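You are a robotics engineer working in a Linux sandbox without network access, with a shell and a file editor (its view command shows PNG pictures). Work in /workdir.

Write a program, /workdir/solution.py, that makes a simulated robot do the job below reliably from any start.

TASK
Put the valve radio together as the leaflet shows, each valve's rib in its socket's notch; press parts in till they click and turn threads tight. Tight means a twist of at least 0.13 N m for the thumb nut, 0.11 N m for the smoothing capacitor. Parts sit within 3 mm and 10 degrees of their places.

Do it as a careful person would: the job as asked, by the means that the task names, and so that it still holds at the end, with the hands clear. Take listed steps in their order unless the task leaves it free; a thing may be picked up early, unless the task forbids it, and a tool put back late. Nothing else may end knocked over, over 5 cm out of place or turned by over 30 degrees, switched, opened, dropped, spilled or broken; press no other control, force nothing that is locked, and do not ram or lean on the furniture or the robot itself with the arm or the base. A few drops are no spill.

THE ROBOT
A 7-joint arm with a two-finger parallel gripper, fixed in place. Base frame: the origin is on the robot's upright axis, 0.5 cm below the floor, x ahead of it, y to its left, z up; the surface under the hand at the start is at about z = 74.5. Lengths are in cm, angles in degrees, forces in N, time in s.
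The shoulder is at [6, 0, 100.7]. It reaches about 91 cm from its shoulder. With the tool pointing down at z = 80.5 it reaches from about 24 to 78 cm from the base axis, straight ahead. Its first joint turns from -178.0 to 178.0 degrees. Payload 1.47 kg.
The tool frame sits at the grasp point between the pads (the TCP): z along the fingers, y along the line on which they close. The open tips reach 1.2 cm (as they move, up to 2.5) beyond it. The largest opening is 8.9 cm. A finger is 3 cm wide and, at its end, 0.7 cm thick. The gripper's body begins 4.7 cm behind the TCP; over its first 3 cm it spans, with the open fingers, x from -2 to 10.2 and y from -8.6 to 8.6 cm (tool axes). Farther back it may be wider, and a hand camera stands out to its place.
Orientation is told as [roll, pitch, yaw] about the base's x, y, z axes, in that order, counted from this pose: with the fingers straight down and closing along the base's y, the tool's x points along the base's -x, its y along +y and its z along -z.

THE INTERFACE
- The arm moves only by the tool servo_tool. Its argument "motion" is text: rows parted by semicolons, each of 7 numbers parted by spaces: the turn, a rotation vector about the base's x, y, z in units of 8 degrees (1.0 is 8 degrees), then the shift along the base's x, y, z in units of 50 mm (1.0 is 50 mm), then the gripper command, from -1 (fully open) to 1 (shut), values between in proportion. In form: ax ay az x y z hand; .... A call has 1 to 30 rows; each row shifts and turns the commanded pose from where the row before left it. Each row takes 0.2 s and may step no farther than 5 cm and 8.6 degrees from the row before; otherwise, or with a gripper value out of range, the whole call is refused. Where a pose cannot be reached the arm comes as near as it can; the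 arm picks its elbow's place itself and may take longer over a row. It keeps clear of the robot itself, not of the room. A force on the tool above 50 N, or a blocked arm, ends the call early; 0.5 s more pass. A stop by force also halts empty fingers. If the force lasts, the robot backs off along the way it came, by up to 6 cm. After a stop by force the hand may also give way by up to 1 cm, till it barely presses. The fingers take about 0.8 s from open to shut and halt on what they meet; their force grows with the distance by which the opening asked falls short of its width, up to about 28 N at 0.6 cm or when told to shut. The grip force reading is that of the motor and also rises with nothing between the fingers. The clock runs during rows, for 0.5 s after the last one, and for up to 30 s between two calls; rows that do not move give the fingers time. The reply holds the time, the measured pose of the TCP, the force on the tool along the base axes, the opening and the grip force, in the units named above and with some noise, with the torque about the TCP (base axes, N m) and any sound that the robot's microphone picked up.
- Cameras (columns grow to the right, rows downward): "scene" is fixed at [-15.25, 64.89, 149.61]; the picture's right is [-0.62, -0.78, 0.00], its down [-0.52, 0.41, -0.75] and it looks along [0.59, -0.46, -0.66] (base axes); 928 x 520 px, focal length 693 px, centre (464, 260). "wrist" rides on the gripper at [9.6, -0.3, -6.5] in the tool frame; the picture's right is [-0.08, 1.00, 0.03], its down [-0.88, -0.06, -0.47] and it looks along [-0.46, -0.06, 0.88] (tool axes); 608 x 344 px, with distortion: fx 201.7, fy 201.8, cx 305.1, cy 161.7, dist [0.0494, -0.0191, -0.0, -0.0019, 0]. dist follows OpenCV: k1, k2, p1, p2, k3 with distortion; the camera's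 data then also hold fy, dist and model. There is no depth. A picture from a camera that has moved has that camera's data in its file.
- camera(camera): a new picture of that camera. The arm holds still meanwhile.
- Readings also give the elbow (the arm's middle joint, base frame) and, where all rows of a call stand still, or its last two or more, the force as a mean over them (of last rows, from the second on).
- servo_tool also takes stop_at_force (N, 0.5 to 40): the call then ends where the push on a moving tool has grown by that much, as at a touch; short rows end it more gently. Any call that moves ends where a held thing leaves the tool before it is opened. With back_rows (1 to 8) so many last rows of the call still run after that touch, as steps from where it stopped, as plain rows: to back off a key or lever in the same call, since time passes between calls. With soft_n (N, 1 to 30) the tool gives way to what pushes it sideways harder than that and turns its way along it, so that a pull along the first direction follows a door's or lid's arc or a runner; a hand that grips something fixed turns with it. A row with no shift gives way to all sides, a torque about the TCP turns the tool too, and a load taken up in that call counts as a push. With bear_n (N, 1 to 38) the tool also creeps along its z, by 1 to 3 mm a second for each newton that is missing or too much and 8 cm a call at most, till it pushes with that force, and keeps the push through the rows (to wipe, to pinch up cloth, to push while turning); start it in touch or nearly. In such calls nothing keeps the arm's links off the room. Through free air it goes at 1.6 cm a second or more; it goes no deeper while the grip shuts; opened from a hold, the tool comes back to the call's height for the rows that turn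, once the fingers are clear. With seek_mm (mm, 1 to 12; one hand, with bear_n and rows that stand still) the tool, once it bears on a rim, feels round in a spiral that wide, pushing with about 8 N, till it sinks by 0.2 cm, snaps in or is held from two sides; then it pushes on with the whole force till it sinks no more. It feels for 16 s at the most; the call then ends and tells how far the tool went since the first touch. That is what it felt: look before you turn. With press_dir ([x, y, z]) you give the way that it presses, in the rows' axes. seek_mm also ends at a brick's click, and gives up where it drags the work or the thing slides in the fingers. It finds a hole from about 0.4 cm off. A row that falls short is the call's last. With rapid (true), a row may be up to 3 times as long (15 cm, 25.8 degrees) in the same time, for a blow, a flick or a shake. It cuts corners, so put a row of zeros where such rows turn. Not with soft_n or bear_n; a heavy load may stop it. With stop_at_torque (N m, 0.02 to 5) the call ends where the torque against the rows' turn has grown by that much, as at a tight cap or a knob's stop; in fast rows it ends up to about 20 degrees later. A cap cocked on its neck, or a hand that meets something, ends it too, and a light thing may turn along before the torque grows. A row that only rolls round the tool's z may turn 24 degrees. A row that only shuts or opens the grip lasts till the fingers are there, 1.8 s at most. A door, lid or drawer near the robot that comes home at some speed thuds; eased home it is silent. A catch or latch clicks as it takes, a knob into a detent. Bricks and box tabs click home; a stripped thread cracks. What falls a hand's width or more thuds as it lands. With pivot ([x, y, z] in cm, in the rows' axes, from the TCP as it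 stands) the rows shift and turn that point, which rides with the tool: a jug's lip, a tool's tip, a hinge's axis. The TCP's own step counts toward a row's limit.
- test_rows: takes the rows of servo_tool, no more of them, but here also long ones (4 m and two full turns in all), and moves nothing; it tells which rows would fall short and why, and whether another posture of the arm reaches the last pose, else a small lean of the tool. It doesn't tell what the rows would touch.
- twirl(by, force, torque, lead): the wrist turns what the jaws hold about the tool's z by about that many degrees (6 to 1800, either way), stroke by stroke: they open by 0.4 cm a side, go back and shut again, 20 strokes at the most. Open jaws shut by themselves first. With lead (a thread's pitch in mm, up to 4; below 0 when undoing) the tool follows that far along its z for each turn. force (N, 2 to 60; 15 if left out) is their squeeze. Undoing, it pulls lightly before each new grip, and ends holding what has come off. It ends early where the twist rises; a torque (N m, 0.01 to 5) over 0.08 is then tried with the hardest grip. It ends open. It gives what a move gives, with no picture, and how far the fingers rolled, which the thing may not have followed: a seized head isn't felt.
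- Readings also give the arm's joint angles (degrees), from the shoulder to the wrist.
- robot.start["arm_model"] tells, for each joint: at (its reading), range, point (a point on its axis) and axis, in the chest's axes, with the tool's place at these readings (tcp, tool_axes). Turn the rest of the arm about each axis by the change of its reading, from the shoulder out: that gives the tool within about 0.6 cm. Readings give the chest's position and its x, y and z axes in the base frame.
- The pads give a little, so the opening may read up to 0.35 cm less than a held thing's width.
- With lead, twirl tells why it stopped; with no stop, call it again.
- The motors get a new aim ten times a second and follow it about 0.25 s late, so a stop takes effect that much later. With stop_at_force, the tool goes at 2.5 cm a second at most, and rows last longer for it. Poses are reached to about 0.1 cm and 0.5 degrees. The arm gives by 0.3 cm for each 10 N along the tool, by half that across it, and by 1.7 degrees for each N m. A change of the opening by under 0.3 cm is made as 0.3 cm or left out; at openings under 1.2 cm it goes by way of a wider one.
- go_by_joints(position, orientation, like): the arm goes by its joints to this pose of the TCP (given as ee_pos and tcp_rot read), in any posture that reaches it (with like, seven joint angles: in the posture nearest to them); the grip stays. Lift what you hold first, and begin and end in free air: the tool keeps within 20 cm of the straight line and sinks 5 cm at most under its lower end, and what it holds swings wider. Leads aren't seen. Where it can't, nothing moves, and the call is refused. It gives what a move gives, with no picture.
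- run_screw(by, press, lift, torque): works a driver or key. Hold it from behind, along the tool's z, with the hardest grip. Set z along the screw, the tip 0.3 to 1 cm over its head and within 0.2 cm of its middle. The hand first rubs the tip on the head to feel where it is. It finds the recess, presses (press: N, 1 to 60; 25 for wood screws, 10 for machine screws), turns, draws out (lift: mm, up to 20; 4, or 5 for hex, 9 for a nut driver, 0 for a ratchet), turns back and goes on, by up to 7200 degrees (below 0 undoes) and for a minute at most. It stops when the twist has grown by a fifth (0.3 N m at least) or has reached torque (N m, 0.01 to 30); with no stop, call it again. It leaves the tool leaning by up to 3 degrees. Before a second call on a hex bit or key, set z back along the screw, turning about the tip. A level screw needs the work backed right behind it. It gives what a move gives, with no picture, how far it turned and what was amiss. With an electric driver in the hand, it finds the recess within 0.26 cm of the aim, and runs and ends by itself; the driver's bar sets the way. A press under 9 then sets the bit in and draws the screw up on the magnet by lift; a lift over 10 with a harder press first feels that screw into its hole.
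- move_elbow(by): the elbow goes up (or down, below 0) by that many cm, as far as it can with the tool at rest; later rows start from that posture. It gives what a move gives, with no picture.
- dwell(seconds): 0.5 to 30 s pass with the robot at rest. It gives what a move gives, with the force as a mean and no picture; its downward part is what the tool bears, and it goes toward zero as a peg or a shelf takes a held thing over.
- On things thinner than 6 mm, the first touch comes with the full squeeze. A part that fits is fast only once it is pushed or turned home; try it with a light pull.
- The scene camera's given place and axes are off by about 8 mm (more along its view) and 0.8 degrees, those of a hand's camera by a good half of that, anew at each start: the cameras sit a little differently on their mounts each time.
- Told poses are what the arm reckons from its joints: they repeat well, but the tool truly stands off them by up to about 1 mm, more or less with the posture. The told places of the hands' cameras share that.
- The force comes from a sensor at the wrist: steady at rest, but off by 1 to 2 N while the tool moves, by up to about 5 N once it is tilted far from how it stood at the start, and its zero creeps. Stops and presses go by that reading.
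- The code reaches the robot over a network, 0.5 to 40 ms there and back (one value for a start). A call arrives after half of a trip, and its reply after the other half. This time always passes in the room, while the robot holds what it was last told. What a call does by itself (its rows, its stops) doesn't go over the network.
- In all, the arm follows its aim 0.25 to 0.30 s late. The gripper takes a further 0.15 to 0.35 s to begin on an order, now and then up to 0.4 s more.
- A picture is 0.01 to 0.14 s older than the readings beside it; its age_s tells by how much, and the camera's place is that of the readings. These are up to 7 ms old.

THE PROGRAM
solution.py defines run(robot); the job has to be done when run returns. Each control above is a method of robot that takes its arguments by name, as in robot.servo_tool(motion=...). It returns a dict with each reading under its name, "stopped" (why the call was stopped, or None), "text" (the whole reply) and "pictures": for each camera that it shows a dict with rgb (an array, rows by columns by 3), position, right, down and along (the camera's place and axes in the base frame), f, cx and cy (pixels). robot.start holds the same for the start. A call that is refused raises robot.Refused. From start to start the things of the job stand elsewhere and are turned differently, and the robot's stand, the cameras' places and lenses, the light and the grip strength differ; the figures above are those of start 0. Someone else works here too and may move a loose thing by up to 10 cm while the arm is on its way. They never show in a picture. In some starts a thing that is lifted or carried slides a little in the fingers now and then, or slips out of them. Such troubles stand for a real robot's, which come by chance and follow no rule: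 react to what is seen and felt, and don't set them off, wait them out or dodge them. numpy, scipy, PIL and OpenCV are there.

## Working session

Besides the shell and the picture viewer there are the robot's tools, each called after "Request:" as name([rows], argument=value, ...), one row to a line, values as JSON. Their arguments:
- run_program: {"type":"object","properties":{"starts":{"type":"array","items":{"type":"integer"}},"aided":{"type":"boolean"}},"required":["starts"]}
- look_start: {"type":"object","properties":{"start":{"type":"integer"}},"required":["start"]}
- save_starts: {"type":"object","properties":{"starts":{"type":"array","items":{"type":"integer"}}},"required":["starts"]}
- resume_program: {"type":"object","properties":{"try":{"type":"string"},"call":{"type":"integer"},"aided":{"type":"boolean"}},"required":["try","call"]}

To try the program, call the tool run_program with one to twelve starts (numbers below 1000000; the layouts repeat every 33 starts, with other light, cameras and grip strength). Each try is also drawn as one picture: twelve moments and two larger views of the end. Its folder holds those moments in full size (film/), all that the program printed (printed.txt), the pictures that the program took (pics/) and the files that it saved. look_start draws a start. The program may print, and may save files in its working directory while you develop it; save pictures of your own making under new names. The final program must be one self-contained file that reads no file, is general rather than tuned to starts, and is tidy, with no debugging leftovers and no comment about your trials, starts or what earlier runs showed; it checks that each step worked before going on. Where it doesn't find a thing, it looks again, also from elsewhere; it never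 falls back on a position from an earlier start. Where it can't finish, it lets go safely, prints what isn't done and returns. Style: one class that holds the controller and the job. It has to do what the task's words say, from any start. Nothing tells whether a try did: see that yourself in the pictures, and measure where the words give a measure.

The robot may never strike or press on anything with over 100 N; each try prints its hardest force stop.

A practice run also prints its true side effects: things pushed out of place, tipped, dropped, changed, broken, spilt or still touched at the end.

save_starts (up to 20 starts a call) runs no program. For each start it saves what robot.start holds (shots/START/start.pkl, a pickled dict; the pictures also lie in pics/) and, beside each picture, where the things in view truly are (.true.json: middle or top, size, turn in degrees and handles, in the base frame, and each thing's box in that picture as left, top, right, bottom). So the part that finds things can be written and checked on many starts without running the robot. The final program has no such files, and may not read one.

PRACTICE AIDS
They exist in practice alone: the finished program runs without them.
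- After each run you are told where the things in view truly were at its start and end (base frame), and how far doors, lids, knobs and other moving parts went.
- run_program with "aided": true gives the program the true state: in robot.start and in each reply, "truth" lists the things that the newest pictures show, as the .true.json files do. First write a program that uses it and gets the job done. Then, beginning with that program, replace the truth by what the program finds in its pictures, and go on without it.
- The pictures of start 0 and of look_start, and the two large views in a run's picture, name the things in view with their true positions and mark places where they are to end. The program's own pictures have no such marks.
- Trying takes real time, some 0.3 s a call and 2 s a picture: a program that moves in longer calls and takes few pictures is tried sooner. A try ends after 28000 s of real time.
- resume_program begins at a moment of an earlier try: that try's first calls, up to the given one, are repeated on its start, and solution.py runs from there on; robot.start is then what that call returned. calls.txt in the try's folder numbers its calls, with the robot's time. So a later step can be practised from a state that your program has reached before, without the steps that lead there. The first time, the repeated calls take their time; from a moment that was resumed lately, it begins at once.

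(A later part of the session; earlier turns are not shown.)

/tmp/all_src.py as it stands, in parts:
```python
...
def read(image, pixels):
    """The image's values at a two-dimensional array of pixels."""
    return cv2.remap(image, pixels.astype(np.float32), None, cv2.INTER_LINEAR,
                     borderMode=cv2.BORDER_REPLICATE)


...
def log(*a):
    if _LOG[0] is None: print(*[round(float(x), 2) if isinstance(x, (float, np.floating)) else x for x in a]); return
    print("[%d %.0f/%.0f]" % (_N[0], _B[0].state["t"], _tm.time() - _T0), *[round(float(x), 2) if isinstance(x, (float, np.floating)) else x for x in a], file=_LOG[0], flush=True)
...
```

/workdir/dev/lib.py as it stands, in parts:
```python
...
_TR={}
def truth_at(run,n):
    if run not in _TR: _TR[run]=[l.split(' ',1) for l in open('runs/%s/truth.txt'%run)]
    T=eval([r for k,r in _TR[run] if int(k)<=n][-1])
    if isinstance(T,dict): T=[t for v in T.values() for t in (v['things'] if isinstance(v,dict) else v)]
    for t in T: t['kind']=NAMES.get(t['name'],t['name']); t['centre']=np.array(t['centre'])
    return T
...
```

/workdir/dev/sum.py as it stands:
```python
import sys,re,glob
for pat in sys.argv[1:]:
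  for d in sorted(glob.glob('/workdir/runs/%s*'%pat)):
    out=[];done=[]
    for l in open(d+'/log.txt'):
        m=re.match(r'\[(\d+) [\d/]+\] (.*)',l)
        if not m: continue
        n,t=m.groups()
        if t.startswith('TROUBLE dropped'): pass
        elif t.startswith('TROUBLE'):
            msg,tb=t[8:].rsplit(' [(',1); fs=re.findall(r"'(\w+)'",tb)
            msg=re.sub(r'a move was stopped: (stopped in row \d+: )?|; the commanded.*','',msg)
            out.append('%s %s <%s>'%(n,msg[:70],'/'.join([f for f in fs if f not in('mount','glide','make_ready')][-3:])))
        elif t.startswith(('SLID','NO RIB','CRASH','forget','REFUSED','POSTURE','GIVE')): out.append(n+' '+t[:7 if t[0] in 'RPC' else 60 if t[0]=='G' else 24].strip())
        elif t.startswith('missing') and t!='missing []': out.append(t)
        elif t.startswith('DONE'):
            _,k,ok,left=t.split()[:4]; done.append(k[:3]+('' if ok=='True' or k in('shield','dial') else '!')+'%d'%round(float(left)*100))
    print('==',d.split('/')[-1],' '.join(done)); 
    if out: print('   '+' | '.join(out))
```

Request:
run_program(starts=[69,116,122,123,113,141,160,197,131,153,148,189], aided=true)

```text
start 69: the program ran to its end; ended at 2033 s after 1130 calls; force stops 0; side effects: none; picture: runs/026_start69/film.png
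truly, at the start (base frame, cm): radio chassis middle [38.9, 15.9, 78.3], turned -79.0 degrees; round shield middle [28.0, 38.4, 77.0], turned 4.0 degrees; round shield middle [48.8, 60.8, 77.0], turned -79.0 degrees; dial plate middle [50.3, -17.9, 75.2], turned 21.0 degrees; grey radio valve middle [43.8, 52.8, 75.0], turned 20.0 degrees; grey radio valve middle [26.8, 58.4, 75.0], turned 96.0 degrees; red radio valve middle [30.8, 51.6, 75.2], turned 44.0 degrees; gold radio valve middle [22.3, 46.4, 75.4], turned -92.0 degrees; clear radio valve middle [18.5, 61.2, 75.4], turned 42.0 degrees; square coil can middle [21.0, 17.0, 75.3], turned -171.0 degrees; cream knob middle [20.2, 37.7, 74.7], turned 48.0 degrees; thumb nut middle [33.4, -16.4, 74.4], turned -34.0 degrees; square coil can middle [39.2, 40.6, 75.3], turned 174.0 degrees; cream knob middle [23.0, 33.6, 74.7], turned -76.0 degrees; thumb nut middle [28.3, 2.0, 74.4], turned -54.0 degrees; smoothing capacitor middle [54.4, 8.5, 75.2], turned -72.0 degrees
truly, at the end (base frame, cm): radio chassis middle [38.8, 15.9, 78.3], turned -79.0 degrees; round shield middle [42.5, 30.7, 80.7], turned -35.0 degrees; round shield middle [43.6, 24.8, 80.7], turned -137.0 degrees; dial plate middle [32.4, 18.5, 81.1], turned -79.0 degrees; red radio valve middle [44.8, 18.8, 80.8], turned -81.0 degrees; gold radio valve middle [46.0, 12.9, 81.2], turned -82.0 degrees; clear radio valve middle [41.3, 3.5, 81.7], turned -80.0 degrees; square coil can middle [38.4, 20.6, 80.5], turned 11.0 degrees; cream knob middle [33.6, 12.2, 82.4], turned -31.0 degrees; thumb nut middle [30.3, 29.2, 81.9], turned 45.0 degrees; square coil can middle [37.2, 26.5, 80.5], turned 11.0 degrees; cream knob middle [31.2, 24.8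, 82.4], turned -35.0 degrees; thumb nut middle [34.5, 7.8, 81.9], turned 12.0 degrees; smoothing capacitor middle [39.6, 14.7, 80.9], turned -165.0 degrees; voltage link middle [40.6, 9.5, 79.3], turned 101.0 degrees; cartridge fuse middle [35.2, 2.3, 78.8], turned -79.0 degrees
real 1939 cpu 110

start 116: the program ran to its end; ended at 1980 s after 1084 calls; force stops 0; side effects: none; picture: runs/026_start116/film.png
truly, at the start (base frame, cm): radio chassis middle [33.1, 33.1, 77.7], turned -55.0 degrees; round shield middle [4.1, 69.5, 76.4], turned -154.0 degrees; round shield middle [0.8, 57.4, 76.4], turned 144.0 degrees; dial plate middle [58.3, 8.4, 74.6], turned 36.0 degrees; grey radio valve middle [27.1, 63.2, 74.3], turned -131.0 degrees; grey radio valve middle [35.9, 64.1, 74.3], turned -116.0 degrees; red radio valve middle [17.1, 57.8, 74.5], turned -105.0 degrees; gold radio valve middle [41.5, 50.4, 74.7], turned -177.0 degrees; clear radio valve middle [35.6, 76.6, 74.8], turned 100.0 degrees; square coil can middle [16.4, 71.1, 74.6], turned 114.0 degrees; cream knob middle [9.2, 46.3, 74.1], turned 55.0 degrees; thumb nut middle [50.6, 39.8, 73.7], turned 100.0 degrees; square coil can middle [16.6, 49.8, 74.6], turned 127.0 degrees; cream knob middle [11.6, 55.5, 74.1], turned 100.0 degrees; thumb nut middle [54.0, -4.5, 73.7], turned -174.0 degrees; smoothing capacitor middle [64.7, 27.8, 74.5], turned 121.0 degrees
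truly, at the end (base frame, cm): radio chassis middle [33.1, 33.1, 77.7], turned -55.0 degrees; round shield middle [34.0, 43.4, 80.3], turned -129.0 degrees; round shield middle [30.5, 48.6, 80.3], turned 109.0 degrees; dial plate middle [25.9, 33.0, 80.6], turned -56.0 degrees; grey radio valve middle [30.4, 48.5, 79.9], turned -55.0 degrees; red radio valve middle [37.5, 38.3, 80.4], turned -56.0 degrees; gold radio valve middle [41.1, 33.2, 80.8], turned -57.0 degrees; clear radio valve middle [40.6, 22.4, 81.3], turned -57.0 degrees; square coil can middle [30.7, 37.4, 80.0], turned 35.0 degrees; cream knob middle [22.2, 38.3, 82.0], turned 21.0 degrees; thumb nut middle [32.4, 23.6, 81.4], turned -126.0 degrees; square coil can middle [27.2, 42.5, 80.0], turned 35.0 degrees; cream knob middle [29.7, 27.4, 82.0], turned 64.0 degrees; thumb nut middle [19.5, 42.2, 81.4], turned 34.0 degrees; smoothing capacitor middle [34.3, 32.3, 80.4], turned 72.0 degrees; voltage link middle [37.4, 27.8, 78.8], turned 125.0 degrees
real 1923 cpu 108

start 122: the program ran to its end; ended at 1890 s after 1083 calls; force stops 0; side effects: none; picture: runs/026_start122/film.png
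truly, at the start (base frame, cm): radio chassis middle [41.0, 30.6, 78.0], turned -59.0 degrees; round shield middle [28.1, 58.6, 76.7], turned 56.0 degrees; round shield middle [17.5, 71.3, 76.7], turned 71.0 degrees; dial plate middle [66.8, 2.5, 75.1], turned 20.0 degrees; grey radio valve middle [17.3, 52.8, 74.8], turned 161.0 degrees; grey radio valve middle [53.3, 51.2, 74.8], turned 37.0 degrees; red radio valve middle [43.3, 61.4, 74.9], turned -55.0 degrees; gold radio valve middle [52.9, 39.9, 75.0], turned -122.0 degrees; clear radio valve middle [37.6, 68.6, 75.2], turned -108.0 degrees; square coil can middle [10.6, 56.9, 75.0], turned -52.0 degrees; cream knob middle [21.6, 76.0, 74.5], turned -159.0 degrees; thumb nut middle [54.0, -5.8, 74.1], turned -124.0 degrees; square coil can middle [49.2, 46.0, 75.0], turned 114.0 degrees; cream knob middle [31.2, 48.9, 74.5], turned 107.0 degrees; thumb nut middle [51.1, -2.5, 74.1], turned -71.0 degrees; smoothing capacitor middle [58.2, 9.7, 77.4], turned 47.0 degrees
truly, at the end (base frame, cm): radio chassis middle [41.0, 30.6, 78.0], turned -59.0 degrees; round shield middle [39.6, 45.7, 80.4], turned 36.0 degrees; round shield middle [42.5, 40.4, 80.4], turned -29.0 degrees; dial plate middle [34.1, 30.8, 80.8], turned -60.0 degrees; grey radio valve middle [42.5, 40.5, 80.1], turned -61.0 degrees; red radio valve middle [45.6, 35.3, 80.6], turned -61.0 degrees; gold radio valve middle [48.7, 30.1, 80.9], turned -59.0 degrees; clear radio valve middle [47.4, 19.7, 81.4], turned -58.0 degrees; square coil can middle [39.0, 34.9, 80.2], turned 31.0 degrees; cream knob middle [37.3, 25.4, 82.1], turned 98.0 degrees; thumb nut middle [28.5, 40.3, 81.6], turned -86.0 degrees; square coil can middle [35.9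, 40.1, 80.2], turned 30.0 degrees; cream knob middle [30.8, 36.4, 82.1], turned 47.0 degrees; thumb nut middle [39.6, 21.5, 81.8], turned 9.0 degrees; smoothing capacitor middle [42.1, 29.7, 80.6], turned -72.0 degrees; voltage link middle [44.7, 25.2, 79.0], turned 120.0 degrees
real 1900 cpu 120

start 123: the program ran to its end; ended at 2132 s after 1205 calls; force stops 0; side effects: none; picture: runs/026_start123/film.png
truly, at the start (base frame, cm): radio chassis middle [33.4, 32.8, 79.0], turned -37.0 degrees; round shield middle [18.3, 49.4, 77.6], turned 2.0 degrees; round shield middle [-5.7, 58.8, 77.6], turned -57.0 degrees; dial plate middle [58.7, 4.4, 75.8], turned -136.0 degrees; grey radio valve middle [45.2, 43.6, 75.7], turned -103.0 degrees; grey radio valve middle [5.2, 54.0, 75.6], turned 130.0 degrees; red radio valve middle [0.4, 46.9, 75.8], turned -157.0 degrees; gold radio valve middle [25.4, 58.7, 76.0], turned 15.0 degrees; clear radio valve middle [23.8, 71.5, 76.1], turned -127.0 degrees; square coil can middle [16.3, 65.0, 75.9], turned -144.0 degrees; cream knob middle [13.1, 41.7, 75.3], turned -62.0 degrees; thumb nut middle [22.4, 21.8, 75.0], turned 85.0 degrees; square coil can middle [12.5, 57.5, 75.9], turned 52.0 degrees; cream knob middle [6.8, 68.0, 75.3], turned -80.0 degrees; thumb nut middle [70.6, 8.6, 75.0], turned -155.0 degrees; smoothing capacitor middle [51.6, 36.0, 75.8], turned 172.0 degrees
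truly, at the end (base frame, cm): radio chassis middle [33.4, 32.8, 79.0], turned -37.0 degrees; round shield middle [26.2, 46.6, 81.5], turned 6.0 degrees; round shield middle [31.1, 42.8, 81.5], turned -134.0 degrees; dial plate middle [26.6, 30.3, 81.9], turned -38.0 degrees; grey radio valve middle [26.1, 46.6, 81.1], turned -40.0 degrees; grey radio valve middle [31.0, 42.8, 81.1], turned -41.0 degrees; red radio valve middle [36.0, 39.1, 81.6], turned -37.0 degrees; gold radio valve middle [41.0, 35.3, 82.0], turned -37.0 degrees; clear radio valve middle [43.8, 24.8, 82.5], turned -37.0 degrees; square coil can middle [29.8, 36.1, 81.3], turned -127.0 degrees; cream knob middle [21.4, 34.3, 83.2], turned -180.0 degrees; thumb nut middle [35.6, 23.5, 82.7], turned -96.0 degrees; square coil can middle [24.9, 39.9, 81.3], turned -37.0 degrees; cream knob middle [31.9, 26.3, 83.2], turned -177.0 degrees; thumb nut middle [17.7, 37.2, 82.7], turned 41.0 degrees; smoothing capacitor middle [34.8, 32.3, 81.7], turned -101.0 degrees
real 1979 cpu 121

start 113: the program ran to its end; ended at 1539 s after 924 calls; force stops 0; side effects: none; picture: runs/026_start113/film.png
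truly, at the start (base frame, cm): radio chassis middle [46.5, 21.2, 79.0], turned -67.0 degrees; round shield middle [25.9, 48.4, 77.7], turned -139.0 degrees; round shield middle [42.2, 46.4, 77.7], turned -157.0 degrees; dial plate middle [68.7, -7.6, 76.1], turned 47.0 degrees; grey radio valve middle [26.8, 25.0, 75.8], turned 108.0 degrees; grey radio valve middle [60.0, 30.3, 75.8], turned 176.0 degrees; red radio valve middle [28.7, 40.4, 75.9], turned -167.0 degrees; gold radio valve middle [14.1, 50.6, 76.1], turned 64.0 degrees; clear radio valve middle [17.5, 42.9, 76.2], turned 63.0 degrees; square coil can middle [22.0, 37.4, 76.0], turned 30.0 degrees; cream knob middle [51.0, -6.7, 75.5], turned 23.0 degrees; thumb nut middle [54.6, -13.2, 75.2], turned -95.0 degrees; square coil can middle [50.0, 63.6, 76.0], turned 44.0 degrees; cream knob middle [31.6, 59.8, 75.5], turned 108.0 degrees; thumb nut middle [38.9, 58.4, 75.2], turned 104.0 degrees; smoothing capacitor middle [76.3, 9.9, 75.9], turned -70.0 degrees
truly, at the end (base frame, cm): radio chassis middle [46.5, 21.2, 79.0], turned -67.0 degrees; round shield middle [49.3, 30.9, 81.5], turned -146.0 degrees; round shield middle [46.9, 36.3, 81.5], turned -163.0 degrees; dial plate middle [68.7, -7.6, 76.1], turned 47.0 degrees; red radio valve middle [51.7, 25.3, 81.6], turned -68.0 degrees; gold radio valve middle [54.1, 19.8, 81.9], turned -69.0 degrees; clear radio valve middle [51.5, 9.7, 82.4], turned -66.0 degrees; square coil can middle [42.7, 31.3, 81.3], turned -67.0 degrees; cream knob middle [51.0, -6.7, 75.5], turned 23.0 degrees; thumb nut middle [54.6, -13.2, 75.2], turned -95.0 degrees; square coil can middle [45.1, 25.7, 81.3], turned 23.0 degrees; cream knob middle [31.6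, 59.8, 75.5], turned 108.0 degrees; thumb nut middle [38.9, 58.4, 75.2], turned 104.0 degrees; smoothing capacitor middle [47.5, 20.2, 81.6], turned -98.0 degrees; voltage link middle [68.0, -8.1, 77.6], turned -48.0 degrees; cartridge fuse middle [45.9, 7.1, 79.6], turned 113.0 degrees
Stopped, as the plug was not found. Not done: plug, dial, nut, nut, knob, knob
real 1387 cpu 188

start 141: the program ran to its end; ended at 1818 s after 1003 calls; force stops 1, the hardest at 50 N; side effects: none; picture: runs/026_start141/film.png
truly, at the start (base frame, cm): radio chassis middle [43.1, 5.9, 78.8], turned -92.0 degrees; round shield middle [37.8, 44.4, 77.4], turned 147.0 degrees; round shield middle [53.7, 49.6, 77.4], turned -169.0 degrees; dial plate middle [51.7, -33.1, 75.5], turned -164.0 degrees; grey radio valve middle [27.9, 14.6, 75.3], turned -101.0 degrees; grey radio valve middle [46.4, 39.9, 75.3], turned 14.0 degrees; red radio valve middle [68.3, 37.8, 75.4], turned 95.0 degrees; gold radio valve middle [59.3, 30.3, 75.7], turned -179.0 degrees; clear radio valve middle [59.3, 19.4, 75.8], turned -97.0 degrees; square coil can middle [50.5, 29.5, 75.5], turned -4.0 degrees; cream knob middle [31.7, 27.5, 75.0], turned 15.0 degrees; thumb nut middle [29.6, -9.6, 74.6], turned -118.0 degrees; square coil can middle [38.7, 30.1, 75.5], turned -147.0 degrees; cream knob middle [31.5, 34.5, 75.0], turned -124.0 degrees; thumb nut middle [40.8, -42.1, 74.6], turned -75.0 degrees; smoothing capacitor middle [29.2, -20.0, 75.4], turned -79.0 degrees
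truly, at the end (base frame, cm): radio chassis middle [43.0, 5.9, 78.8], turned -91.0 degrees; round shield middle [50.3, 20.6, 81.4], turned 115.0 degrees; round shield middle [50.2, 14.1, 81.4], turned 179.0 degrees; dial plate middle [36.8, 10.2, 81.8], turned -92.0 degrees; red radio valve middle [50.0, 7.5, 81.6], turned -92.0 degrees; gold radio valve middle [49.8, 1.0, 82.0], turned -93.0 degrees; clear radio valve middle [42.7, -7.7, 82.5], turned -92.0 degrees; square coil can middle [43.8, 17.4, 81.2], turned 89.0 degrees; cream knob middle [37.0, 17.0, 83.2], turned -116.0 degrees; thumb nut middle [36.5, -1.7, 82.7], turned 79.0 degrees; square coil can middle [43.7, 10.9, 81.2], turned -1.0 degrees; cream knob middle [36.7, 3.2, 83.2], turned 166.0 degrees; thumb nut middle [37.1, 21.9, 82.7], turned 13.0 degrees; smoothing capacitor middle [43.5, 4.4, 81.6], turned 99.0 degrees; voltage link middle [43.4, -1.3, 79.9], turned 89.0 degrees; cartridge fuse middle [36.0, -7.7, 79.4], turned -91.0 degrees
real 1770 cpu 93

start 160: the program ran to its end; ended at 2078 s after 1142 calls; force stops 0; side effects: none; picture: runs/026_start160/film.png
truly, at the start (base frame, cm): radio chassis middle [38.4, 21.2, 78.9], turned -84.0 degrees; round shield middle [27.9, 62.4, 77.6], turned -19.0 degrees; round shield middle [29.0, 53.9, 77.6], turned -13.0 degrees; dial plate middle [40.3, -18.4, 76.1], turned -163.0 degrees; grey radio valve middle [24.3, 17.6, 75.8], turned 35.0 degrees; grey radio valve middle [63.7, 49.3, 75.8], turned -173.0 degrees; red radio valve middle [52.3, 35.9, 75.9], turned -40.0 degrees; gold radio valve middle [28.8, 42.0, 76.1], turned 90.0 degrees; clear radio valve middle [56.1, 15.8, 76.2], turned 15.0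 degrees; square coil can middle [42.2, 63.5, 76.0], turned -5.0 degrees; cream knob middle [26.6, 7.6, 75.5], turned -88.0 degrees; thumb nut middle [29.0, -1.8, 75.1], turned 41.0 degrees; square coil can middle [38.5, 50.9, 76.0], turned -18.0 degrees; cream knob middle [24.2, 54.1, 75.5], turned -11.0 degrees; thumb nut middle [38.8, 54.9, 75.1], turned 43.0 degrees; smoothing capacitor middle [54.0, 4.3, 75.9], turned -19.0 degrees
truly, at the end (base frame, cm): radio chassis middle [38.4, 21.2, 78.9], turned -84.0 degrees; round shield middle [43.9, 29.5, 81.4], turned 15.0 degrees; round shield middle [43.3, 35.4, 81.4], turned -37.0 degrees; dial plate middle [32.3, 24.3, 81.7], turned -85.0 degrees; red radio valve middle [44.5, 23.5, 81.5], turned -85.0 degrees; gold radio valve middle [45.1, 17.6, 81.8], turned -85.0 degrees; clear radio valve middle [39.7, 8.9, 82.3], turned -85.0 degrees; square coil can middle [38.4, 25.9, 81.2], turned -84.0 degrees; cream knob middle [31.7, 30.6, 83.0], turned 108.0 degrees; thumb nut middle [31.2, 35.1, 82.5], turned -74.0 degrees; square coil can middle [37.8, 31.8, 81.2], turned 6.0 degrees; cream knob middle [32.9, 18.1, 83.0], turned -76.0 degrees; thumb nut middle [33.4, 13.6, 82.5], turned -179.0 degrees; smoothing capacitor middle [39.0, 20.0, 81.5], turned 121.0 degrees; voltage link middle [39.5, 14.8, 79.9], turned -84.0 degrees; cartridge fuse middle [33.6, 8.2, 79.5], turned -84.0 degrees
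real 2032 cpu 119

start 197: the program ran to its end; ended at 2155 s after 1215 calls; force stops 0; side effects: none; picture: runs/026_start197/film.png
truly, at the start (base frame, cm): radio chassis middle [45.0, 12.2, 78.9], turned -93.0 degrees; round shield middle [57.5, 51.9, 77.6], turned 117.0 degrees; round shield middle [59.6, 43.5, 77.6], turned 51.0 degrees; dial plate middle [54.1, -25.8, 75.9], turned -175.0 degrees; grey radio valve middle [39.5, 43.2, 75.7], turned 94.0 degrees; grey radio valve middle [37.0, 57.6, 75.7], turned 4.0 degrees; red radio valve middle [26.1, 46.2, 75.8], turned -41.0 degrees; gold radio valve middle [32.7, 35.3, 76.0], turned -81.0 degrees; clear radio valve middle [38.3, 49.2, 76.1], turned 134.0 degrees; square coil can middle [48.8, 45.7, 75.9], turned -169.0 degrees; cream knob middle [30.7, 19.1, 75.4], turned -141.0 degrees; thumb nut middle [31.9, 13.1, 75.1], turned -3.0 degrees; square coil can middle [60.9, 22.7, 75.9], turned -72.0 degrees; cream knob middle [49.2, 61.2, 75.4], turned 32.0 degrees; thumb nut middle [36.0, -20.5, 75.1], turned 55.0 degrees; smoothing capacitor middle [61.3, 6.0, 75.8], turned 96.0 degrees
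truly, at the end (base frame, cm): radio chassis middle [45.0, 12.2, 78.9], turned -93.0 degrees; round shield middle [51.8, 19.5, 81.4], turned 43.0 degrees; round shield middle [52.2, 25.5, 81.4], turned 77.0 degrees; dial plate middle [39.5, 16.4, 81.7], turned -94.0 degrees; red radio valve middle [51.5, 13.6, 81.4], turned -92.0 degrees; gold radio valve middle [51.1, 7.5, 81.8], turned -98.0 degrees; clear radio valve middle [44.3, -0.3, 82.3], turned -92.0 degrees; square coil can middle [45.8, 16.8, 81.2], turned -3.0 degrees; cream knob middle [39.8, 22.6, 83.0], turned 6.0 degrees; thumb nut middle [38.8, 5.5, 82.5], turned 100.0 degrees; square coil can middle [46.1, 22.8, 81.2], turned -3.0 degrees; cream knob middle [39.1, 9.9, 83.0], turned -60.0 degrees; thumb nut middle [40.1, 27.1, 82.5], turned 132.0 degrees; smoothing capacitor middle [45.4, 10.9, 81.5], turned 9.0 degrees; voltage link middle [45.1, 5.6, 79.9], turned 87.0 degrees; cartridge fuse middle [38.1, 0.0, 79.5], turned -93.0 degrees
real 2073 cpu 123

start 131: the program ran to its end; ended at 1970 s after 1102 calls; force stops 0; side effects: none; picture: runs/026_start131/film.png
truly, at the start (base frame, cm): radio chassis middle [45.0, 12.2, 78.9], turned -93.0 degrees; round shield middle [57.5, 51.9, 77.6], turned 117.0 degrees; round shield middle [59.6, 43.5, 77.6], turned 51.0 degrees; dial plate middle [54.1, -25.8, 75.9], turned -175.0 degrees; grey radio valve middle [39.5, 43.2, 75.7], turned 94.0 degrees; grey radio valve middle [37.0, 57.6, 75.7], turned 4.0 degrees; red radio valve middle [26.1, 46.2, 75.8], turned -41.0 degrees; gold radio valve middle [32.7, 35.3, 76.0], turned -81.0 degrees; clear radio valve middle [38.3, 49.2, 76.1], turned 134.0 degrees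; square coil can middle [48.8, 45.7, 75.9], turned -169.0 degrees; cream knob middle [30.7, 19.1, 75.4], turned -141.0 degrees; thumb nut middle [31.9, 13.1, 75.1], turned -3.0 degrees; square coil can middle [60.9, 22.7, 75.9], turned -72.0 degrees; cream knob middle [49.2, 61.2, 75.4], turned 32.0 degrees; thumb nut middle [36.0, -20.5, 75.1], turned 55.0 degrees; smoothing capacitor middle [61.3, 6.0, 75.8], turned 96.0 degrees
truly, at the end (base frame, cm): radio chassis middle [45.0, 12.2, 78.9], turned -93.0 degrees; round shield middle [51.8, 19.4, 81.4], turned 44.0 degrees; round shield middle [52.1, 25.4, 81.4], turned 58.0 degrees; dial plate middle [39.4, 16.4, 81.7], turned -94.0 degrees; red radio valve middle [51.4, 13.5, 81.5], turned -97.0 degrees; gold radio valve middle [51.1, 7.5, 81.8], turned -94.0 degrees; clear radio valve middle [44.3, -0.3, 82.3], turned -94.0 degrees; square coil can middle [45.7, 16.8, 81.2], turned -93.0 degrees; cream knob middle [39.8, 22.6, 83.0], turned 7.0 degrees; thumb nut middle [38.8, 5.4, 82.5], turned 92.0 degrees; square coil can middle [46.1, 22.8, 81.2], turned -94.0 degrees; cream knob middle [39.1, 9.9, 83.0], turned 17.0 degrees; thumb nut middle [40.1, 27.1, 82.5], turned 138.0 degrees; smoothing capacitor middle [45.4, 10.8, 81.5], turned 32.0 degrees; voltage link middle [45.1, 5.6, 79.9], turned 86.0 degrees; cartridge fuse middle [38.1, 0.0, 79.5], turned -93.0 degrees
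real 1952 cpu 107

start 153: the program ran to its end; ended at 1863 s after 1037 calls; force stops 0; side effects: none; picture: runs/026_start153/film.png
truly, at the start (base frame, cm): radio chassis middle [41.9, -3.9, 79.6], turned -98.0 degrees; round shield middle [46.4, 39.1, 78.2], turned -42.0 degrees; round shield middle [74.4, 28.3, 78.2], turned -55.0 degrees; dial plate middle [44.1, -42.3, 76.4], turned 5.0 degrees; grey radio valve middle [58.4, -11.3, 76.2], turned -39.0 degrees; grey radio valve middle [27.3, 7.9, 76.1], turned 43.0 degrees; red radio valve middle [60.6, 15.9, 76.3], turned -9.0 degrees; gold radio valve middle [59.6, 27.4, 76.5], turned 108.0 degrees; clear radio valve middle [50.0, 18.0, 76.6], turned -49.0 degrees; square coil can middle [40.2, 31.4, 76.4], turned 174.0 degrees; cream knob middle [27.3, -27.4, 75.8], turned 29.0 degrees; thumb nut middle [55.1, 39.4, 75.5], turned 165.0 degrees; square coil can middle [34.8, 36.8, 76.4], turned 8.0 degrees; cream knob middle [39.2, 42.4, 75.8], turned -110.0 degrees; thumb nut middle [39.8, -50.0, 75.5], turned 39.0 degrees; smoothing capacitor middle [53.5, -27.9, 76.3], turned 135.0 degrees
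truly, at the end (base frame, cm): radio chassis middle [41.9, -3.9, 79.6], turned -98.0 degrees; round shield middle [50.8, 9.9, 82.3], turned -59.0 degrees; round shield middle [49.9, 3.4, 82.3], turned -93.0 degrees; dial plate middle [36.2, 1.0, 82.7], turned -98.0 degrees; red radio valve middle [49.0, -3.0, 82.4], turned -98.0 degrees; gold radio valve middle [48.1, -9.5, 82.8], turned -95.0 degrees; clear radio valve middle [40.0, -17.4, 83.3], turned -95.0 degrees; square coil can middle [44.0, 7.5, 82.1], turned -98.0 degrees; cream knob middle [37.1, 7.9, 84.1], turned 112.0 degrees; thumb nut middle [34.6, -10.7, 83.8], turned -60.0 degrees; square coil can middle [43.1, 1.1, 82.1], turned -97.0 degrees; cream knob middle [35.2, -5.9, 84.1], turned 152.0 degrees; thumb nut middle [37.8, 12.7, 83.5], turned 46.0 degrees; smoothing capacitor middle [42.2, -5.4, 82.5], turned -163.0 degrees; voltage link middle [41.4, -11.0, 80.7], turned 82.0 degrees; cartridge fuse middle [33.3, -16.6, 80.3], turned 82.0 degrees
real 1796 cpu 103

start 148: the program ran to its end; ended at 428 s after 249 calls; force stops 0; side effects: none; picture: runs/026_start148/film.png
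truly, at the start (base frame, cm): radio chassis middle [42.9, 3.3, 78.0], turned -102.0 degrees; round shield middle [64.1, 25.9, 76.6], turned -100.0 degrees; round shield middle [38.3, 49.6, 76.6], turned 32.0 degrees; dial plate middle [47.2, -41.7, 74.8], turned -13.0 degrees; grey radio valve middle [60.0, 13.6, 74.6], turned -147.0 degrees; grey radio valve middle [76.7, 16.3, 74.6], turned -91.0 degrees; red radio valve middle [45.6, 28.0, 74.7], turned -18.0 degrees; gold radio valve middle [29.6, 6.2, 74.9], turned -10.0 degrees; clear radio valve middle [54.8, 26.3, 75.0], turned 6.0 degrees; square coil can middle [51.1, 37.4, 74.8], turned -19.0 degrees; cream knob middle [27.3, -14.2, 74.3], turned 74.0 degrees; thumb nut middle [58.5, 34.1, 73.9], turned 29.0 degrees; square coil can middle [63.5, 42.5, 74.8], turned -6.0 degrees; cream knob middle [54.6, -9.6, 74.3], turned -146.0 degrees; thumb nut middle [42.8, 34.5, 73.9], turned 176.0 degrees; smoothing capacitor middle [52.7, -21.6, 74.7], turned -114.0 degrees
truly, at the end (base frame, cm): radio chassis middle [42.9, 3.3, 78.0], turned -102.0 degrees; round shield middle [64.1, 25.9, 76.6], turned -100.0 degrees; round shield middle [38.3, 49.6, 76.6], turned 32.0 degrees; dial plate middle [47.2, -41.7, 74.8], turned -13.0 degrees; grey radio valve middle [52.3, 15.9, 80.1], turned -102.0 degrees; grey radio valve middle [76.7, 16.3, 74.6], turned -91.0 degrees; red radio valve middle [45.6, 28.0, 74.7], turned -18.0 degrees; gold radio valve middle [29.6, 6.2, 74.9], turned -10.0 degrees; clear radio valve middle [54.8, 26.3, 75.0], turned 6.0 degrees; square coil can middle [51.1, 37.4, 74.8], turned -19.0 degrees; cream knob middle [27.3, -14.2, 74.3], turned 74.0 degrees; thumb nut middle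 [58.5, 34.1, 73.9], turned 29.0 degrees; square coil can middle [63.5, 42.5, 74.8], turned -6.0 degrees; cream knob middle [54.6, -9.6, 74.3], turned -146.0 degrees; thumb nut middle [42.8, 34.5, 73.9], turned 176.0 degrees; smoothing capacitor middle [52.7, -21.6, 74.7], turned -114.0 degrees
Stopped, as there is no way to grip the grey. Not done: grey, red, gold, clear, shield, shield, can, can, capacitor, fuse, plug, dial, nut, nut, knob, knob
real 590 cpu 95

start 189: the program ran to its end; ended at 1987 s after 1098 calls; force stops 0; side effects: none; picture: runs/026_start189/film.png
truly, at the start (base frame, cm): radio chassis middle [33.4, 32.8, 79.0], turned -37.0 degrees; round shield middle [18.3, 49.4, 77.6], turned 2.0 degrees; round shield middle [-5.7, 58.8, 77.6], turned -57.0 degrees; dial plate middle [58.7, 4.4, 75.8], turned -136.0 degrees; grey radio valve middle [45.2, 43.6, 75.7], turned -103.0 degrees; grey radio valve middle [5.2, 54.0, 75.6], turned 130.0 degrees; red radio valve middle [0.4, 46.9, 75.8], turned -157.0 degrees; gold radio valve middle [25.4, 58.7, 76.0], turned 15.0 degrees; clear radio valve middle [23.8, 71.5, 76.1], turned -127.0 degrees; square coil can middle [16.3, 65.0, 75.9], turned -144.0 degrees; cream knob middle [13.1, 41.7, 75.3], turned -62.0 degrees; thumb nut middle [22.4, 21.8, 75.0], turned 85.0 degrees; square coil can middle [12.5, 57.5, 75.9], turned 52.0 degrees; cream knob middle [6.8, 68.0, 75.3], turned -80.0 degrees; thumb nut middle [70.6, 8.6, 75.0], turned -155.0 degrees; smoothing capacitor middle [51.6, 36.0, 75.8], turned 172.0 degrees
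truly, at the end (base frame, cm): radio chassis middle [33.4, 32.7, 79.0], turned -37.0 degrees; round shield middle [26.1, 46.6, 81.5], turned -15.0 degrees; round shield middle [31.0, 42.8, 81.5], turned -92.0 degrees; dial plate middle [26.6, 30.3, 81.9], turned -38.0 degrees; red radio valve middle [36.0, 39.0, 81.6], turned -38.0 degrees; gold radio valve middle [41.0, 35.3, 82.0], turned -35.0 degrees; clear radio valve middle [43.8, 24.8, 82.5], turned -34.0 degrees; square coil can middle [29.8, 36.1, 81.3], turned -37.0 degrees; cream knob middle [21.4, 34.3, 83.2], turned 140.0 degrees; thumb nut middle [35.6, 23.5, 82.7], turned -98.0 degrees; square coil can middle [24.9, 39.8, 81.3], turned -37.0 degrees; cream knob middle [31.9, 26.3, 83.2], turned -137.0 degrees; thumb nut middle [17.7, 37.1, 82.7], turned -15.0 degrees; smoothing capacitor middle [34.8, 32.3, 81.7], turned 26.0 degrees; voltage link middle [39.1, 29.0, 80.0], turned 143.0 degrees; cartridge fuse middle [40.0, 19.6, 79.6], turned -37.0 degrees
real 1851 cpu 111
```

```bash
cd /workdir; cat /tmp/dry0.txt | cut -c1-200; python3 dev/sum.py 026 | cut -c1-260
```

```text
24 0 34 ['nut x4']
26 0 26 ['grey 4 FAIL no way to gri[-33.  27.   1.] r77 t89']
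27 0 38 ['nut x4', 'nut x4']
49 0 29 ['grey 4 FAIL no way to gri[-20.  30.   1.] r72 t88']
31 jobs
== 026_start113 gre3 gre3 red0 gol1 cle-1 shi-3 shi-2 can-1 can0 cap-1 fus-4
   165 SLID | 626 the held thing left the tool <insert/put_down/travel> | 761 the held thing left the tool <insert/put_down/travel> | 921 GIVE UP Traceback (most recent call last):
== 026_start116 gre-2 gre-2 red2 gol1 cle0 shi-4 shi-6 can-3 can3 cap-6 fus-1 plu2 dia-5 nut-6 nut-7 kno-4 kno-2
   593 the can has been moved <insert/take>
== 026_start122 gre4 gre5 red3 gol3 cle1 shi-1 shi-3 can4 can0 cap-4 fus3 plu2 dia-6 nut-6 nut17 kno3 kno1
   338 the clear has been moved <insert/take> | 699 the held thing left the tool <insert/put_down/travel> | 1028 something is in the way of the knob <insert/put_down>
== 026_start123 gre1 gre0 red-1 gol-2 cle-2 shi-6 shi-6 can-4 can-5 cap0 fus-9 plu7 dia-2 nut-1 nut-1 kno2 kno4
   606 the held thing left the tool <insert/put_down/travel> | 689 the can does not go into its seat <insert/lead_in> | 791 the held thing left the tool <insert/travel>
== 026_start131 gre8 gre5 red3 gol4 cle1 shi-2 shi0 can6 can6 cap-4 fus3 plu-1 dia-8 nut-9 nut-8 kno4 kno2
== 026_start141 gre-1 gre-1 red-3 gol-3 cle0 shi-4 shi-4 can-5 can-5 cap1 fus-4 plu1 dia0 nut3 nut0 kno3 kno-5
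== 026_start148 gre2
   172 there is no way to grip the grey <insert> | 183 there is no way to grip the grey <insert> | 195 there is no way to grip the grey <insert> | 210 there is no way to grip the grey <insert> | 222 there is no way to grip the grey <insert> | 234 there is no w
== 026_start153 gre5 gre4 red4 gol1 cle1 shi-6 shi-6 can-4 can3 cap-1 fus-1 plu4 dia-9 nut-9 nut27 kno0 kno-5
== 026_start160 gre0 gre3 red1 gol0 cle2 shi-5 shi-5 can-2 can0 cap-4 fus-2 plu1 dia-5 nut-7 nut-4 kno-3 kno1
   583 the can has been moved <insert/take> | 1069 POSTURE | 1123 SLID
== 026_start189 gre1 gre1 red0 gol0 cle0 shi-2 shi-5 can-3 can0 cap-2 fus-2 plu7 dia-4 nut-3 nut-4 kno-3 kno0
   113 the held thing left the tool <insert/take/rise> | 861 SLID
== 026_start197 gre9 gre4 red1 gol4 cle5 shi-1 shi-3 can6 can10 cap-6 fus2 plu-4 dia-11 nut-8 nut-10 kno4 kno5
   152 SLID | 774 the held thing left the tool <insert/put_down/travel> | 814 the fingers met something beside the plug <insert/take> | 837 the fingers met something beside the plug <insert/take> | 859 the fingers met something beside the plug <insert/take>
== 026_start69 gre7 gre1 red5 gol2 cle0 shi-6 shi-3 can4 can2 cap-3 fus1 plu3 dia-4 nut-8 nut-8 kno1 kno-5
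```

```bash
cd /workdir && for r in 153 122; do n=$(grep -n "DONE nut" runs/026_start$r/log.txt | tail -1 | cut -d: -f1); sed -n "$((n-22)),$((n))p" runs/026_start$r/log.txt | cut -c1-330; echo; done; grep -n -i "force on\|above 50\|50 N" runs/026_start141/log.txt | cut -c1-300
```

```text
[908 1598/1482]   > move_ {'by': 10} z 85.44 F [-0.3  0.1 -0.2] T [-0.02 -0.02  0.  ] open 3.12 {'out of reach, approached as far as the arm can': 'row 1'}
[910 1601/1501]   > twirl {'by': 165, 'force': 20, 'lead': 1.2, 'torque': 0.18} z 85.38 F [0.3 0.3 1.7] T [ 0.02 -0.03 -0.03] open 3.12 {'fingers rolled': 165.0, 'strokes': 2}
[911 1610/1503]   > move_ {'by': 10} z 85.38 F [0.6 0.3 1.9] T [ 0.02  0.   -0.02] open 3.12 {'out of reach, approached as far as the arm can': 'row 1'}
[913 1613/1523]   > twirl {'by': 165, 'force': 20, 'lead': 1.2, 'torque': 0.18} z 85.42 F [-0.4  0.2 -0.3] T [-0.05 -0.04 -0.01] open 2.92 {'fingers rolled': 165.0, 'strokes': 2}
[914 1622/1523]   > move_ {'by': 10} z 85.42 F [-0.3  0.  -0.3] T [-0.02 -0.02  0.  ] open 2.92 {'out of reach, approached as far as the arm can': 'row 1'}
[916 1625/1553]   > twirl {'by': 165, 'force': 20, 'lead': 1.2, 'torque': 0.18} z 85.43 F [ 0.   0.  -0.1] T [-0.01  0.02  0.  ] open 3.12 {'stopped': 'the twist at the wrist rose to the torque asked for', 'fingers rolled': 129.0, 'strokes': 3}
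[922 1650/1558] top at -0.09
[923 1651/1559] DONE nut True -0.09
[929 1660/1564] look nut [(0.55, 0.86, 0)] [55.11 39.45 75.44] 
[929 1660/1564] plan nut 2.14 lean 0.0 0.0 to [ 34.63 -10.7   82.91] 0.0
[933 1666/1567] last look 0.8 [ 0.02 -0.04]
[940 1678/1575] in hand nut 0.75 0.76 [-0.07  0.    0.  ] [ 0.   -0.49  0.  ]
[940 1678/1575] chassis 0.55 0.76 [-0.03 -0.05] -0.28
[942 1682/1579] LEFT nut 0.49 of 0.9
[944 1682/1583]   > servo {'bear_n': 3} z 85.93 F [0.  1.9 1.6] T [ 0.01 -0.04 -0.07] open 2.00 {}
[945 1684/1588]   > servo {'bear_n': 5, 'stop_at_torque': 0.12} z 85.89 F [-6.  -3.   6.1] T [-0.01  0.03  0.01] open 2.00 {}
[948 1691/1605]   > twirl {'by': 165, 'force': 20, 'lead': 1.2, 'torque': 0.18} z 85.61 F [-0.4  0.2 -0.2] T [-0.03 -0.04  0.  ] open 3.08 {'fingers rolled': 165.0, 'strokes': 2}
[950 1702/1620]   > twirl {'by': 165, 'force': 20, 'lead': 1.2, 'torque': 0.18} z 85.53 F [-0.3  0.2 -0.4] T [-0.04 -0.03  0.  ] open 2.96 {'fingers rolled': 165.0, 'strokes': 2}
[952 1713/1635]   > twirl {'by': 165, 'force': 20, 'lead': 1.2, 'torque': 0.18} z 85.50 F [-0.3  0.  -0.1] T [-0.02 -0.03  0.  ] open 2.96 {'fingers rolled': 165.0, 'strokes': 2}
[954 1724/1652]   > twirl {'by': 165, 'force': 20, 'lead': 1.2, 'torque': 0.18} z 85.45 F [-0.6  0.2 -0.8] T [-0.03 -0.07  0.  ] open 3.12 {'fingers rolled': 165.0, 'strokes': 2}
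[956 1736/1695]   > twirl {'by': 165, 'force': 20, 'lead': 1.2, 'torque': 0.18} z 85.43 F [-0.4  0.2 -0.3] T [-0.03 -0.04  0.  ] open 3.00 {'stopped': 'the twist at the wrist rose to the torque asked for', 'fingers rolled': 31.0, 'strokes': 2}
[962 1758/1700] top at 0.27
[963 1760/1701] DONE nut True 0.27

[937 1612/1567] in hand nut 0.49 0.55 [-0.08  0.    0.12] [-0.   3.3  0. ]
[937 1612/1567] chassis 0.33 0.56 [-0.05 -0.07] -0.1
[939 1616/1571] LEFT nut 0.41 of 0.9
[941 1616/1574]   > servo {'bear_n': 3} z 84.09 F [-0.5  0.5  1.5] T [-0.09 -0.09 -0.02] open 1.85 {}
[942 1618/1579]   > servo {'bear_n': 5, 'stop_at_torque': 0.12} z 84.05 F [-2.4  1.4  6.4] T [-0.1   0.03  0.04] open 1.85 {}
[944 1622/1581]   > move_ {'by': 10} z 84.05 F [-0.4  0.5 -0.3] T [-0.08 -0.07  0.03] open 2.65 {'out of reach, approached as far as the arm can': 'row 1'}
[946 1625/1596]   > twirl {'by': 165, 'force': 20, 'lead': 1.2, 'torque': 0.18} z 83.78 F [-0.5  0.6 -0.6] T [-0.1  -0.08  0.03] open 2.79 {'fingers rolled': 165.0, 'strokes': 2}
[947 1633/1596]   > move_ {'by': 10} z 83.77 F [-0.7  0.6 -0.5] T [-0.09 -0.11  0.03] open 2.79 {'out of reach, approached as far as the arm can': 'row 1'}
[949 1636/1611]   > twirl {'by': 165, 'force': 20, 'lead': 1.2, 'torque': 0.18} z 83.67 F [-0.5  1.  -0.1] T [-0.14 -0.08  0.03] open 2.79 {'fingers rolled': 165.0, 'strokes': 2}
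[950 1645/1611]   > move_ {'by': 10} z 83.68 F [-0.7  0.9 -0.1] T [-0.13 -0.11  0.03] open 2.79 {'out of reach, approached as far as the arm can': 'row 1'}
[952 1648/1626]   > twirl {'by': 165, 'force': 20, 'lead': 1.2, 'torque': 0.18} z 83.65 F [-0.7  1.1 -0.4] T [-0.16 -0.11  0.03] open 2.83 {'fingers rolled': 165.0, 'strokes': 2}
[953 1656/1627]   > move_ {'by': 10} z 83.64 F [-0.7  0.9 -0.3] T [-0.13 -0.11  0.03] open 2.83 {'out of reach, approached as far as the arm can': 'row 1'}
[955 1660/1641]   > twirl {'by': 165, 'force': 20, 'lead': 1.2, 'torque': 0.18} z 83.62 F [-1.   1.  -0.3] T [-0.15 -0.15  0.03] open 2.83 {'fingers rolled': 165.0, 'strokes': 2}
[956 1668/1642]   > move_ {'by': 10} z 83.62 F [-0.9  0.9 -0.3] T [-0.14 -0.14  0.03] open 2.83 {'out of reach, approached as far as the arm can': 'row 1'}
[958 1671/1658]   > twirl {'by': 165, 'force': 20, 'lead': 1.2, 'torque': 0.18} z 83.59 F [-0.6  0.7 -0.3] T [-0.11 -0.1   0.03] open 2.65 {'fingers rolled': 165.0, 'strokes': 2}
[959 1680/1659]   > move_ {'by': 10} z 83.59 F [-0.6  0.9 -0.3] T [-0.13 -0.1   0.03] open 2.65 {'out of reach, approached as far as the arm can': 'row 1'}
[961 1683/1683]   > twirl {'by': 165, 'force': 20, 'lead': 1.2, 'torque': 0.18} z 83.57 F [-0.5  0.8 -0.4] T [-0.12 -0.08  0.03] open 2.83 {'fingers rolled': 165.0, 'strokes': 2}
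[962 1692/1683]   > move_ {'by': 10} z 83.57 F [-0.5  0.9 -0.2] T [-0.14 -0.07  0.04] open 2.83 {'out of reach, approached as far as the arm can': 'row 1'}
[964 1696/1725]   > twirl {'by': 165, 'force': 20, 'lead': 1.2, 'torque': 0.18} z 83.56 F [-0.4  0.8 -0.2] T [-0.11 -0.06  0.03] open 2.83 {'fingers rolled': 165.0, 'strokes': 4}
[965 1714/1726]   > move_ {'by': 10} z 83.56 F [-0.3  0.8 -0.2] T [-0.12 -0.06  0.03] open 2.83 {'out of reach, approached as far as the arm can': 'row 1'}
[967 1718/1767]   > twirl {'by': 165, 'force': 20, 'lead': 1.2, 'torque': 0.18} z 83.55 F [-0.4  0.7 -0.3] T [-0.11 -0.06  0.03] open 2.75 {'stopped': 'the twist at the wrist rose to the torque asked for', 'fingers rolled': 69.0, 'strokes': 2}
[973 1742/1771] top at 0.17
[974 1743/1772] DONE nut True 0.17

116:[347 568/637]   > servo {'bear_n': 24} z 88.28 F [ 0.1 -0.2  0.3] T [ 0.03  0.02 -0.02] open 0.00 {'stopped': 'stopped in row 4: the force on the tool passed its limit at 50 N (the readings are from after the stop); the commanded pose is now the measured one', 'heard': 'snap'}
```

```bash
cd /workdir && cat > /tmp/a.py <<'E'
exec(open('/workdir/dev/lib.py').read())
import re
for run,a,z in (('026_start153',930,965),('026_start122',930,976)):
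    truth_at(run,1)
    for k,r in _TR[run]:
        if a<=int(k)<=z+200 :
            T=truth_at(run,int(k))
            o=[(t['kind'],{a:b for a,b in t.items() if a not in('name','kind','box','size')}) for t in T if t['kind'] in('nut',) and t['centre'][2]>80]
            if int(k)<=z: print(k,[(list(d['centre']),d.get('yaw',d.get('turn'))) for _,d in o])
    print(o)
E
python3 /tmp/a.py 2>&1 | sed 's/np.float64//g' | cut -c1-400 | uniq -f1 | head -60
```

```text
930 [([(37.8), (12.7), (83.5)], 45.0)]
937 [([(34.7), (-10.9), (87.0)], 86.0), ([(37.8), (12.7), (83.5)], 45.0)]
938 [([(34.7), (-10.7), (85.9)], 87.0), ([(37.8), (12.7), (83.5)], 45.0)]
941 [([(34.6), (-10.7), (85.2)], 87.0), ([(37.8), (12.7), (83.5)], 45.0)]
942 [([(34.6), (-10.7), (84.0)], 85.0), ([(37.8), (12.7), (83.5)], 45.0)]
944 [([(34.6), (-10.7), (84.0)], 90.0), ([(37.8), (12.7), (83.5)], 45.0)]
945 [([(34.6), (-10.7), (84.0)], -76.0), ([(37.8), (12.7), (83.5)], 45.0)]
948 [([(34.6), (-10.7), (84.0)], 118.0), ([(37.8), (12.7), (83.5)], 45.0)]
950 [([(34.6), (-10.7), (83.9)], -47.0), ([(37.8), (12.7), (83.5)], 45.0)]
952 [([(34.6), (-10.7), (83.9)], 147.0), ([(37.8), (12.7), (83.5)], 45.0)]
954 [([(34.6), (-10.7), (83.8)], -19.0), ([(37.8), (12.7), (83.5)], 45.0)]
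956 [([(34.6), (-10.7), (83.8)], -60.0), ([(37.8), (12.7), (83.5)], 46.0)]
[('nut', {'centre': array([ 34.6, -10.7,  83.8]), 'yaw': -60.0, 'tilt': 0, 'foot_top_z': [83.2, 84.4]}), ('nut', {'centre': array([37.8, 12.7, 83.5]), 'yaw': 46.0, 'tilt': 0, 'foot_top_z': [82.9, 84.1]})]
930 [([(28.5), (40.3), (81.6)], -89.0)]
934 [([(28.5), (40.3), (81.6)], -89.0), ([(39.6), (21.4), (85.1)], 9.0)]
935 [([(28.5), (40.3), (81.6)], -89.0), ([(39.7), (21.5), (84.0)], 9.0)]
936 [([(28.5), (40.3), (81.6)], -89.0), ([(39.7), (21.4), (84.0)], 9.0)]
938 [([(28.5), (40.3), (81.6)], -89.0), ([(39.5), (21.4), (83.4)], 9.0)]
939 [([(28.5), (40.3), (81.6)], -89.0), ([(39.6), (21.5), (82.1)], 6.0)]
941 [([(28.5), (40.3), (81.6)], -89.0), ([(39.6), (21.5), (82.1)], 12.0)]
942 [([(28.5), (40.3), (81.6)], -89.0), ([(39.6), (21.5), (82.1)], -153.0)]
946 [([(28.5), (40.3), (81.6)], -89.0), ([(39.6), (21.5), (82.0)], 41.0)]
949 [([(28.5), (40.3), (81.6)], -89.0), ([(39.6), (21.5), (82.0)], -124.0)]
952 [([(28.5), (40.3), (81.6)], -89.0), ([(39.6), (21.5), (82.0)], 71.0)]
955 [([(28.5), (40.3), (81.6)], -89.0), ([(39.6), (21.5), (81.9)], -95.0)]
958 [([(28.5), (40.3), (81.6)], -89.0), ([(39.6), (21.5), (81.9)], 101.0)]
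961 [([(28.5), (40.3), (81.6)], -89.0), ([(39.6), (21.5), (81.9)], -65.0)]
964 [([(28.5), (40.3), (81.6)], -88.0), ([(39.6), (21.5), (81.8)], 91.0)]
967 [([(28.5), (40.3), (81.6)], -86.0), ([(39.6), (21.5), (81.8)], 9.0)]
[('nut', {'centre': array([28.5, 40.3, 81.6]), 'yaw': -86.0, 'tilt': 0, 'foot_top_z': [81.0, 82.1]}), ('nut', {'centre': array([39.6, 21.5, 81.8]), 'yaw': 9.0, 'tilt': 0, 'foot_top_z': [81.2, 82.4]})]
```

```bash
cd /workdir && cat > /tmp/b.py <<'E'
import glob,re
for d in sorted(glob.glob('runs/01[5-9]_*')+glob.glob('runs/026_*')):
    try: L=open(d+'/log.txt').read().split('\n')
    except: continue
    out=[]
    for i,l in enumerate(L):
        if 'DONE nut' in l or 'DONE capacitor' in l:
            j=i
            while j>0 and 'LEFT' not in L[j]: j-=1
            seg=L[j:i]
            rolled=[float(m.group(1)) for s in seg for m in [re.search(r"rolled': ([\d.]+)",s)] if m]
            zs=[float(m.group(1)) for s in seg for m in [re.search(r"twirl.* z ([\d.]+) F",s)] if m]
            z0=[float(m.group(1)) for s in seg for m in [re.search(r"'bear_n': 3\} z ([\d.]+) F",s)] if m]
            if not zs or not z0: continue
            out.append('%s L%s r%4d dz%.2f top%s'%(l.split()[3][:3],seg[0].split()[4],sum(rolled),z0[0]-zs[-1],l.split()[-1]))
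    print(d[5:].replace('start',''),' | '.join(out))
E
python3 /tmp/b.py | awk 'NF>1' | cut -c1-150
```

```text
017_45 cap L0.61 r1072 dz0.62 top0.06 | nut L0.42 r1878 dz0.47 top0.0 | nut L0.41 r1862 dz0.45 top-0.01
017_46 cap L0.5 r 826 dz0.48 top0.01
017_47 cap L0.55 r 826 dz0.55 top0.06 | nut L0.45 r1884 dz0.56 top0.0 | nut L0.42 r1896 dz0.47 top0.0
017_48 cap L0.46 r 826 dz0.54 top0.09 | nut L0.44 r2089 dz0.47 top0.0 | nut L0.47 r2061 dz0.48 top0.04
017_49 cap L0.52 r 826 dz0.44 top0.01 | nut L0.43 r1731 dz0.57 top-0.08 | nut L0.43 r1732 dz0.52 top-0.09
017_51 cap L0.6 r1001 dz0.50 top-0.13 | nut L0.41 r2320 dz0.61 top-0.18 | nut L0.65 r2330 dz0.67 top-0.21
017_52 cap L0.53 r 846 dz0.49 top-0.0 | nut L0.47 r1946 dz0.55 top-0.06 | nut L0.51 r1953 dz0.67 top-0.07
017_53 cap L0.8 r 949 dz0.52 top0.03 | nut L0.39 r1826 dz0.67 top-0.08 | nut L0.35 r1836 dz0.55 top-0.07
017_54 cap L0.58 r 888 dz0.51 top0.06 | nut L0.82 r2111 dz0.61 top-0.02 | nut L0.49 r2146 dz0.55 top-0.03
017_55 cap L0.61 r 947 dz0.59 top0.1 | nut L0.85 r1854 dz0.45 top0.03 | nut L0.47 r1835 dz0.43 top0.04
019_57 cap L0.65 r 888 dz0.46 top-0.01 | nut L0.89 r1898 dz0.40 top-0.05
019_58 nut L0.61 r2434 dz0.82 top-0.05
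019_59 nut L0.5 r2311 dz0.61 top-0.05
019_60 cap L0.44 r 950 dz0.63 top-0.04 | nut L0.41 r2118 dz0.92 top-0.03 | nut L0.83 r2095 dz0.62 top-0.02
019_61 cap L0.37 r 763 dz0.44 top-0.03 | nut L0.42 r2247 dz0.68 top-0.08
019_62 cap L0.54 r1011 dz0.58 top-0.02 | nut L0.42 r1919 dz0.90 top-0.09
019_63 cap L0.47 r 742 dz0.44 top-0.0 | nut L0.84 r1780 dz0.47 top-0.01
019_64 nut L0.35 r1765 dz0.52 top-0.03
026_113 cap L0.38 r 826 dz0.44 top-0.01
026_116 cap L0.54 r 948 dz0.50 top-0.06 | nut L0.38 r1896 dz0.51 top-0.06 | nut L0.46 r1877 dz0.55 top-0.07
026_122 cap L0.45 r1073 dz0.62 top-0.04 | nut L0.41 r2435 dz0.58 top-0.06 | nut L0.41 r1224 dz0.54 top0.17
026_123 cap L0.48 r 887 dz0.49 top-0.0 | nut L0.45 r1896 dz0.59 top-0.01 | nut L0.52 r1896 dz0.51 top-0.01
026_131 cap L0.45 r1053 dz0.49 top-0.04 | nut L0.25 r1732 dz0.34 top-0.09 | nut L0.27 r1732 dz0.39 top-0.08
026_141 cap L0.5 r 722 dz0.32 top0.01 | nut L0.87 r1677 dz0.37 top0.03 | nut L0.61 r1671 dz0.61 top-0.0
026_153 cap L0.49 r 887 dz0.58 top-0.01 | nut L0.46 r2109 dz0.58 top-0.09 | nut L0.49 r 691 dz0.50 top0.27
026_160 cap L0.43 r 763 dz0.46 top-0.04 | nut L0.42 r2227 dz0.51 top-0.07 | nut L0.89 r2331 dz0.62 top-0.04
026_189 cap L0.5 r 887 dz0.58 top-0.02 | nut L0.39 r1896 dz0.54 top-0.03 | nut L0.44 r1896 dz0.57 top-0.04
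026_197 cap L0.48 r1054 dz0.53 top-0.06 | nut L0.27 r1733 dz0.48 top-0.08 | nut L0.3 r1760 dz0.55 top-0.1
026_69 cap L0.41 r 866 dz0.27 top-0.03 | nut L0.4 r2415 dz0.59 top-0.08 | nut L0.44 r2449 dz0.61 top-0.08
```

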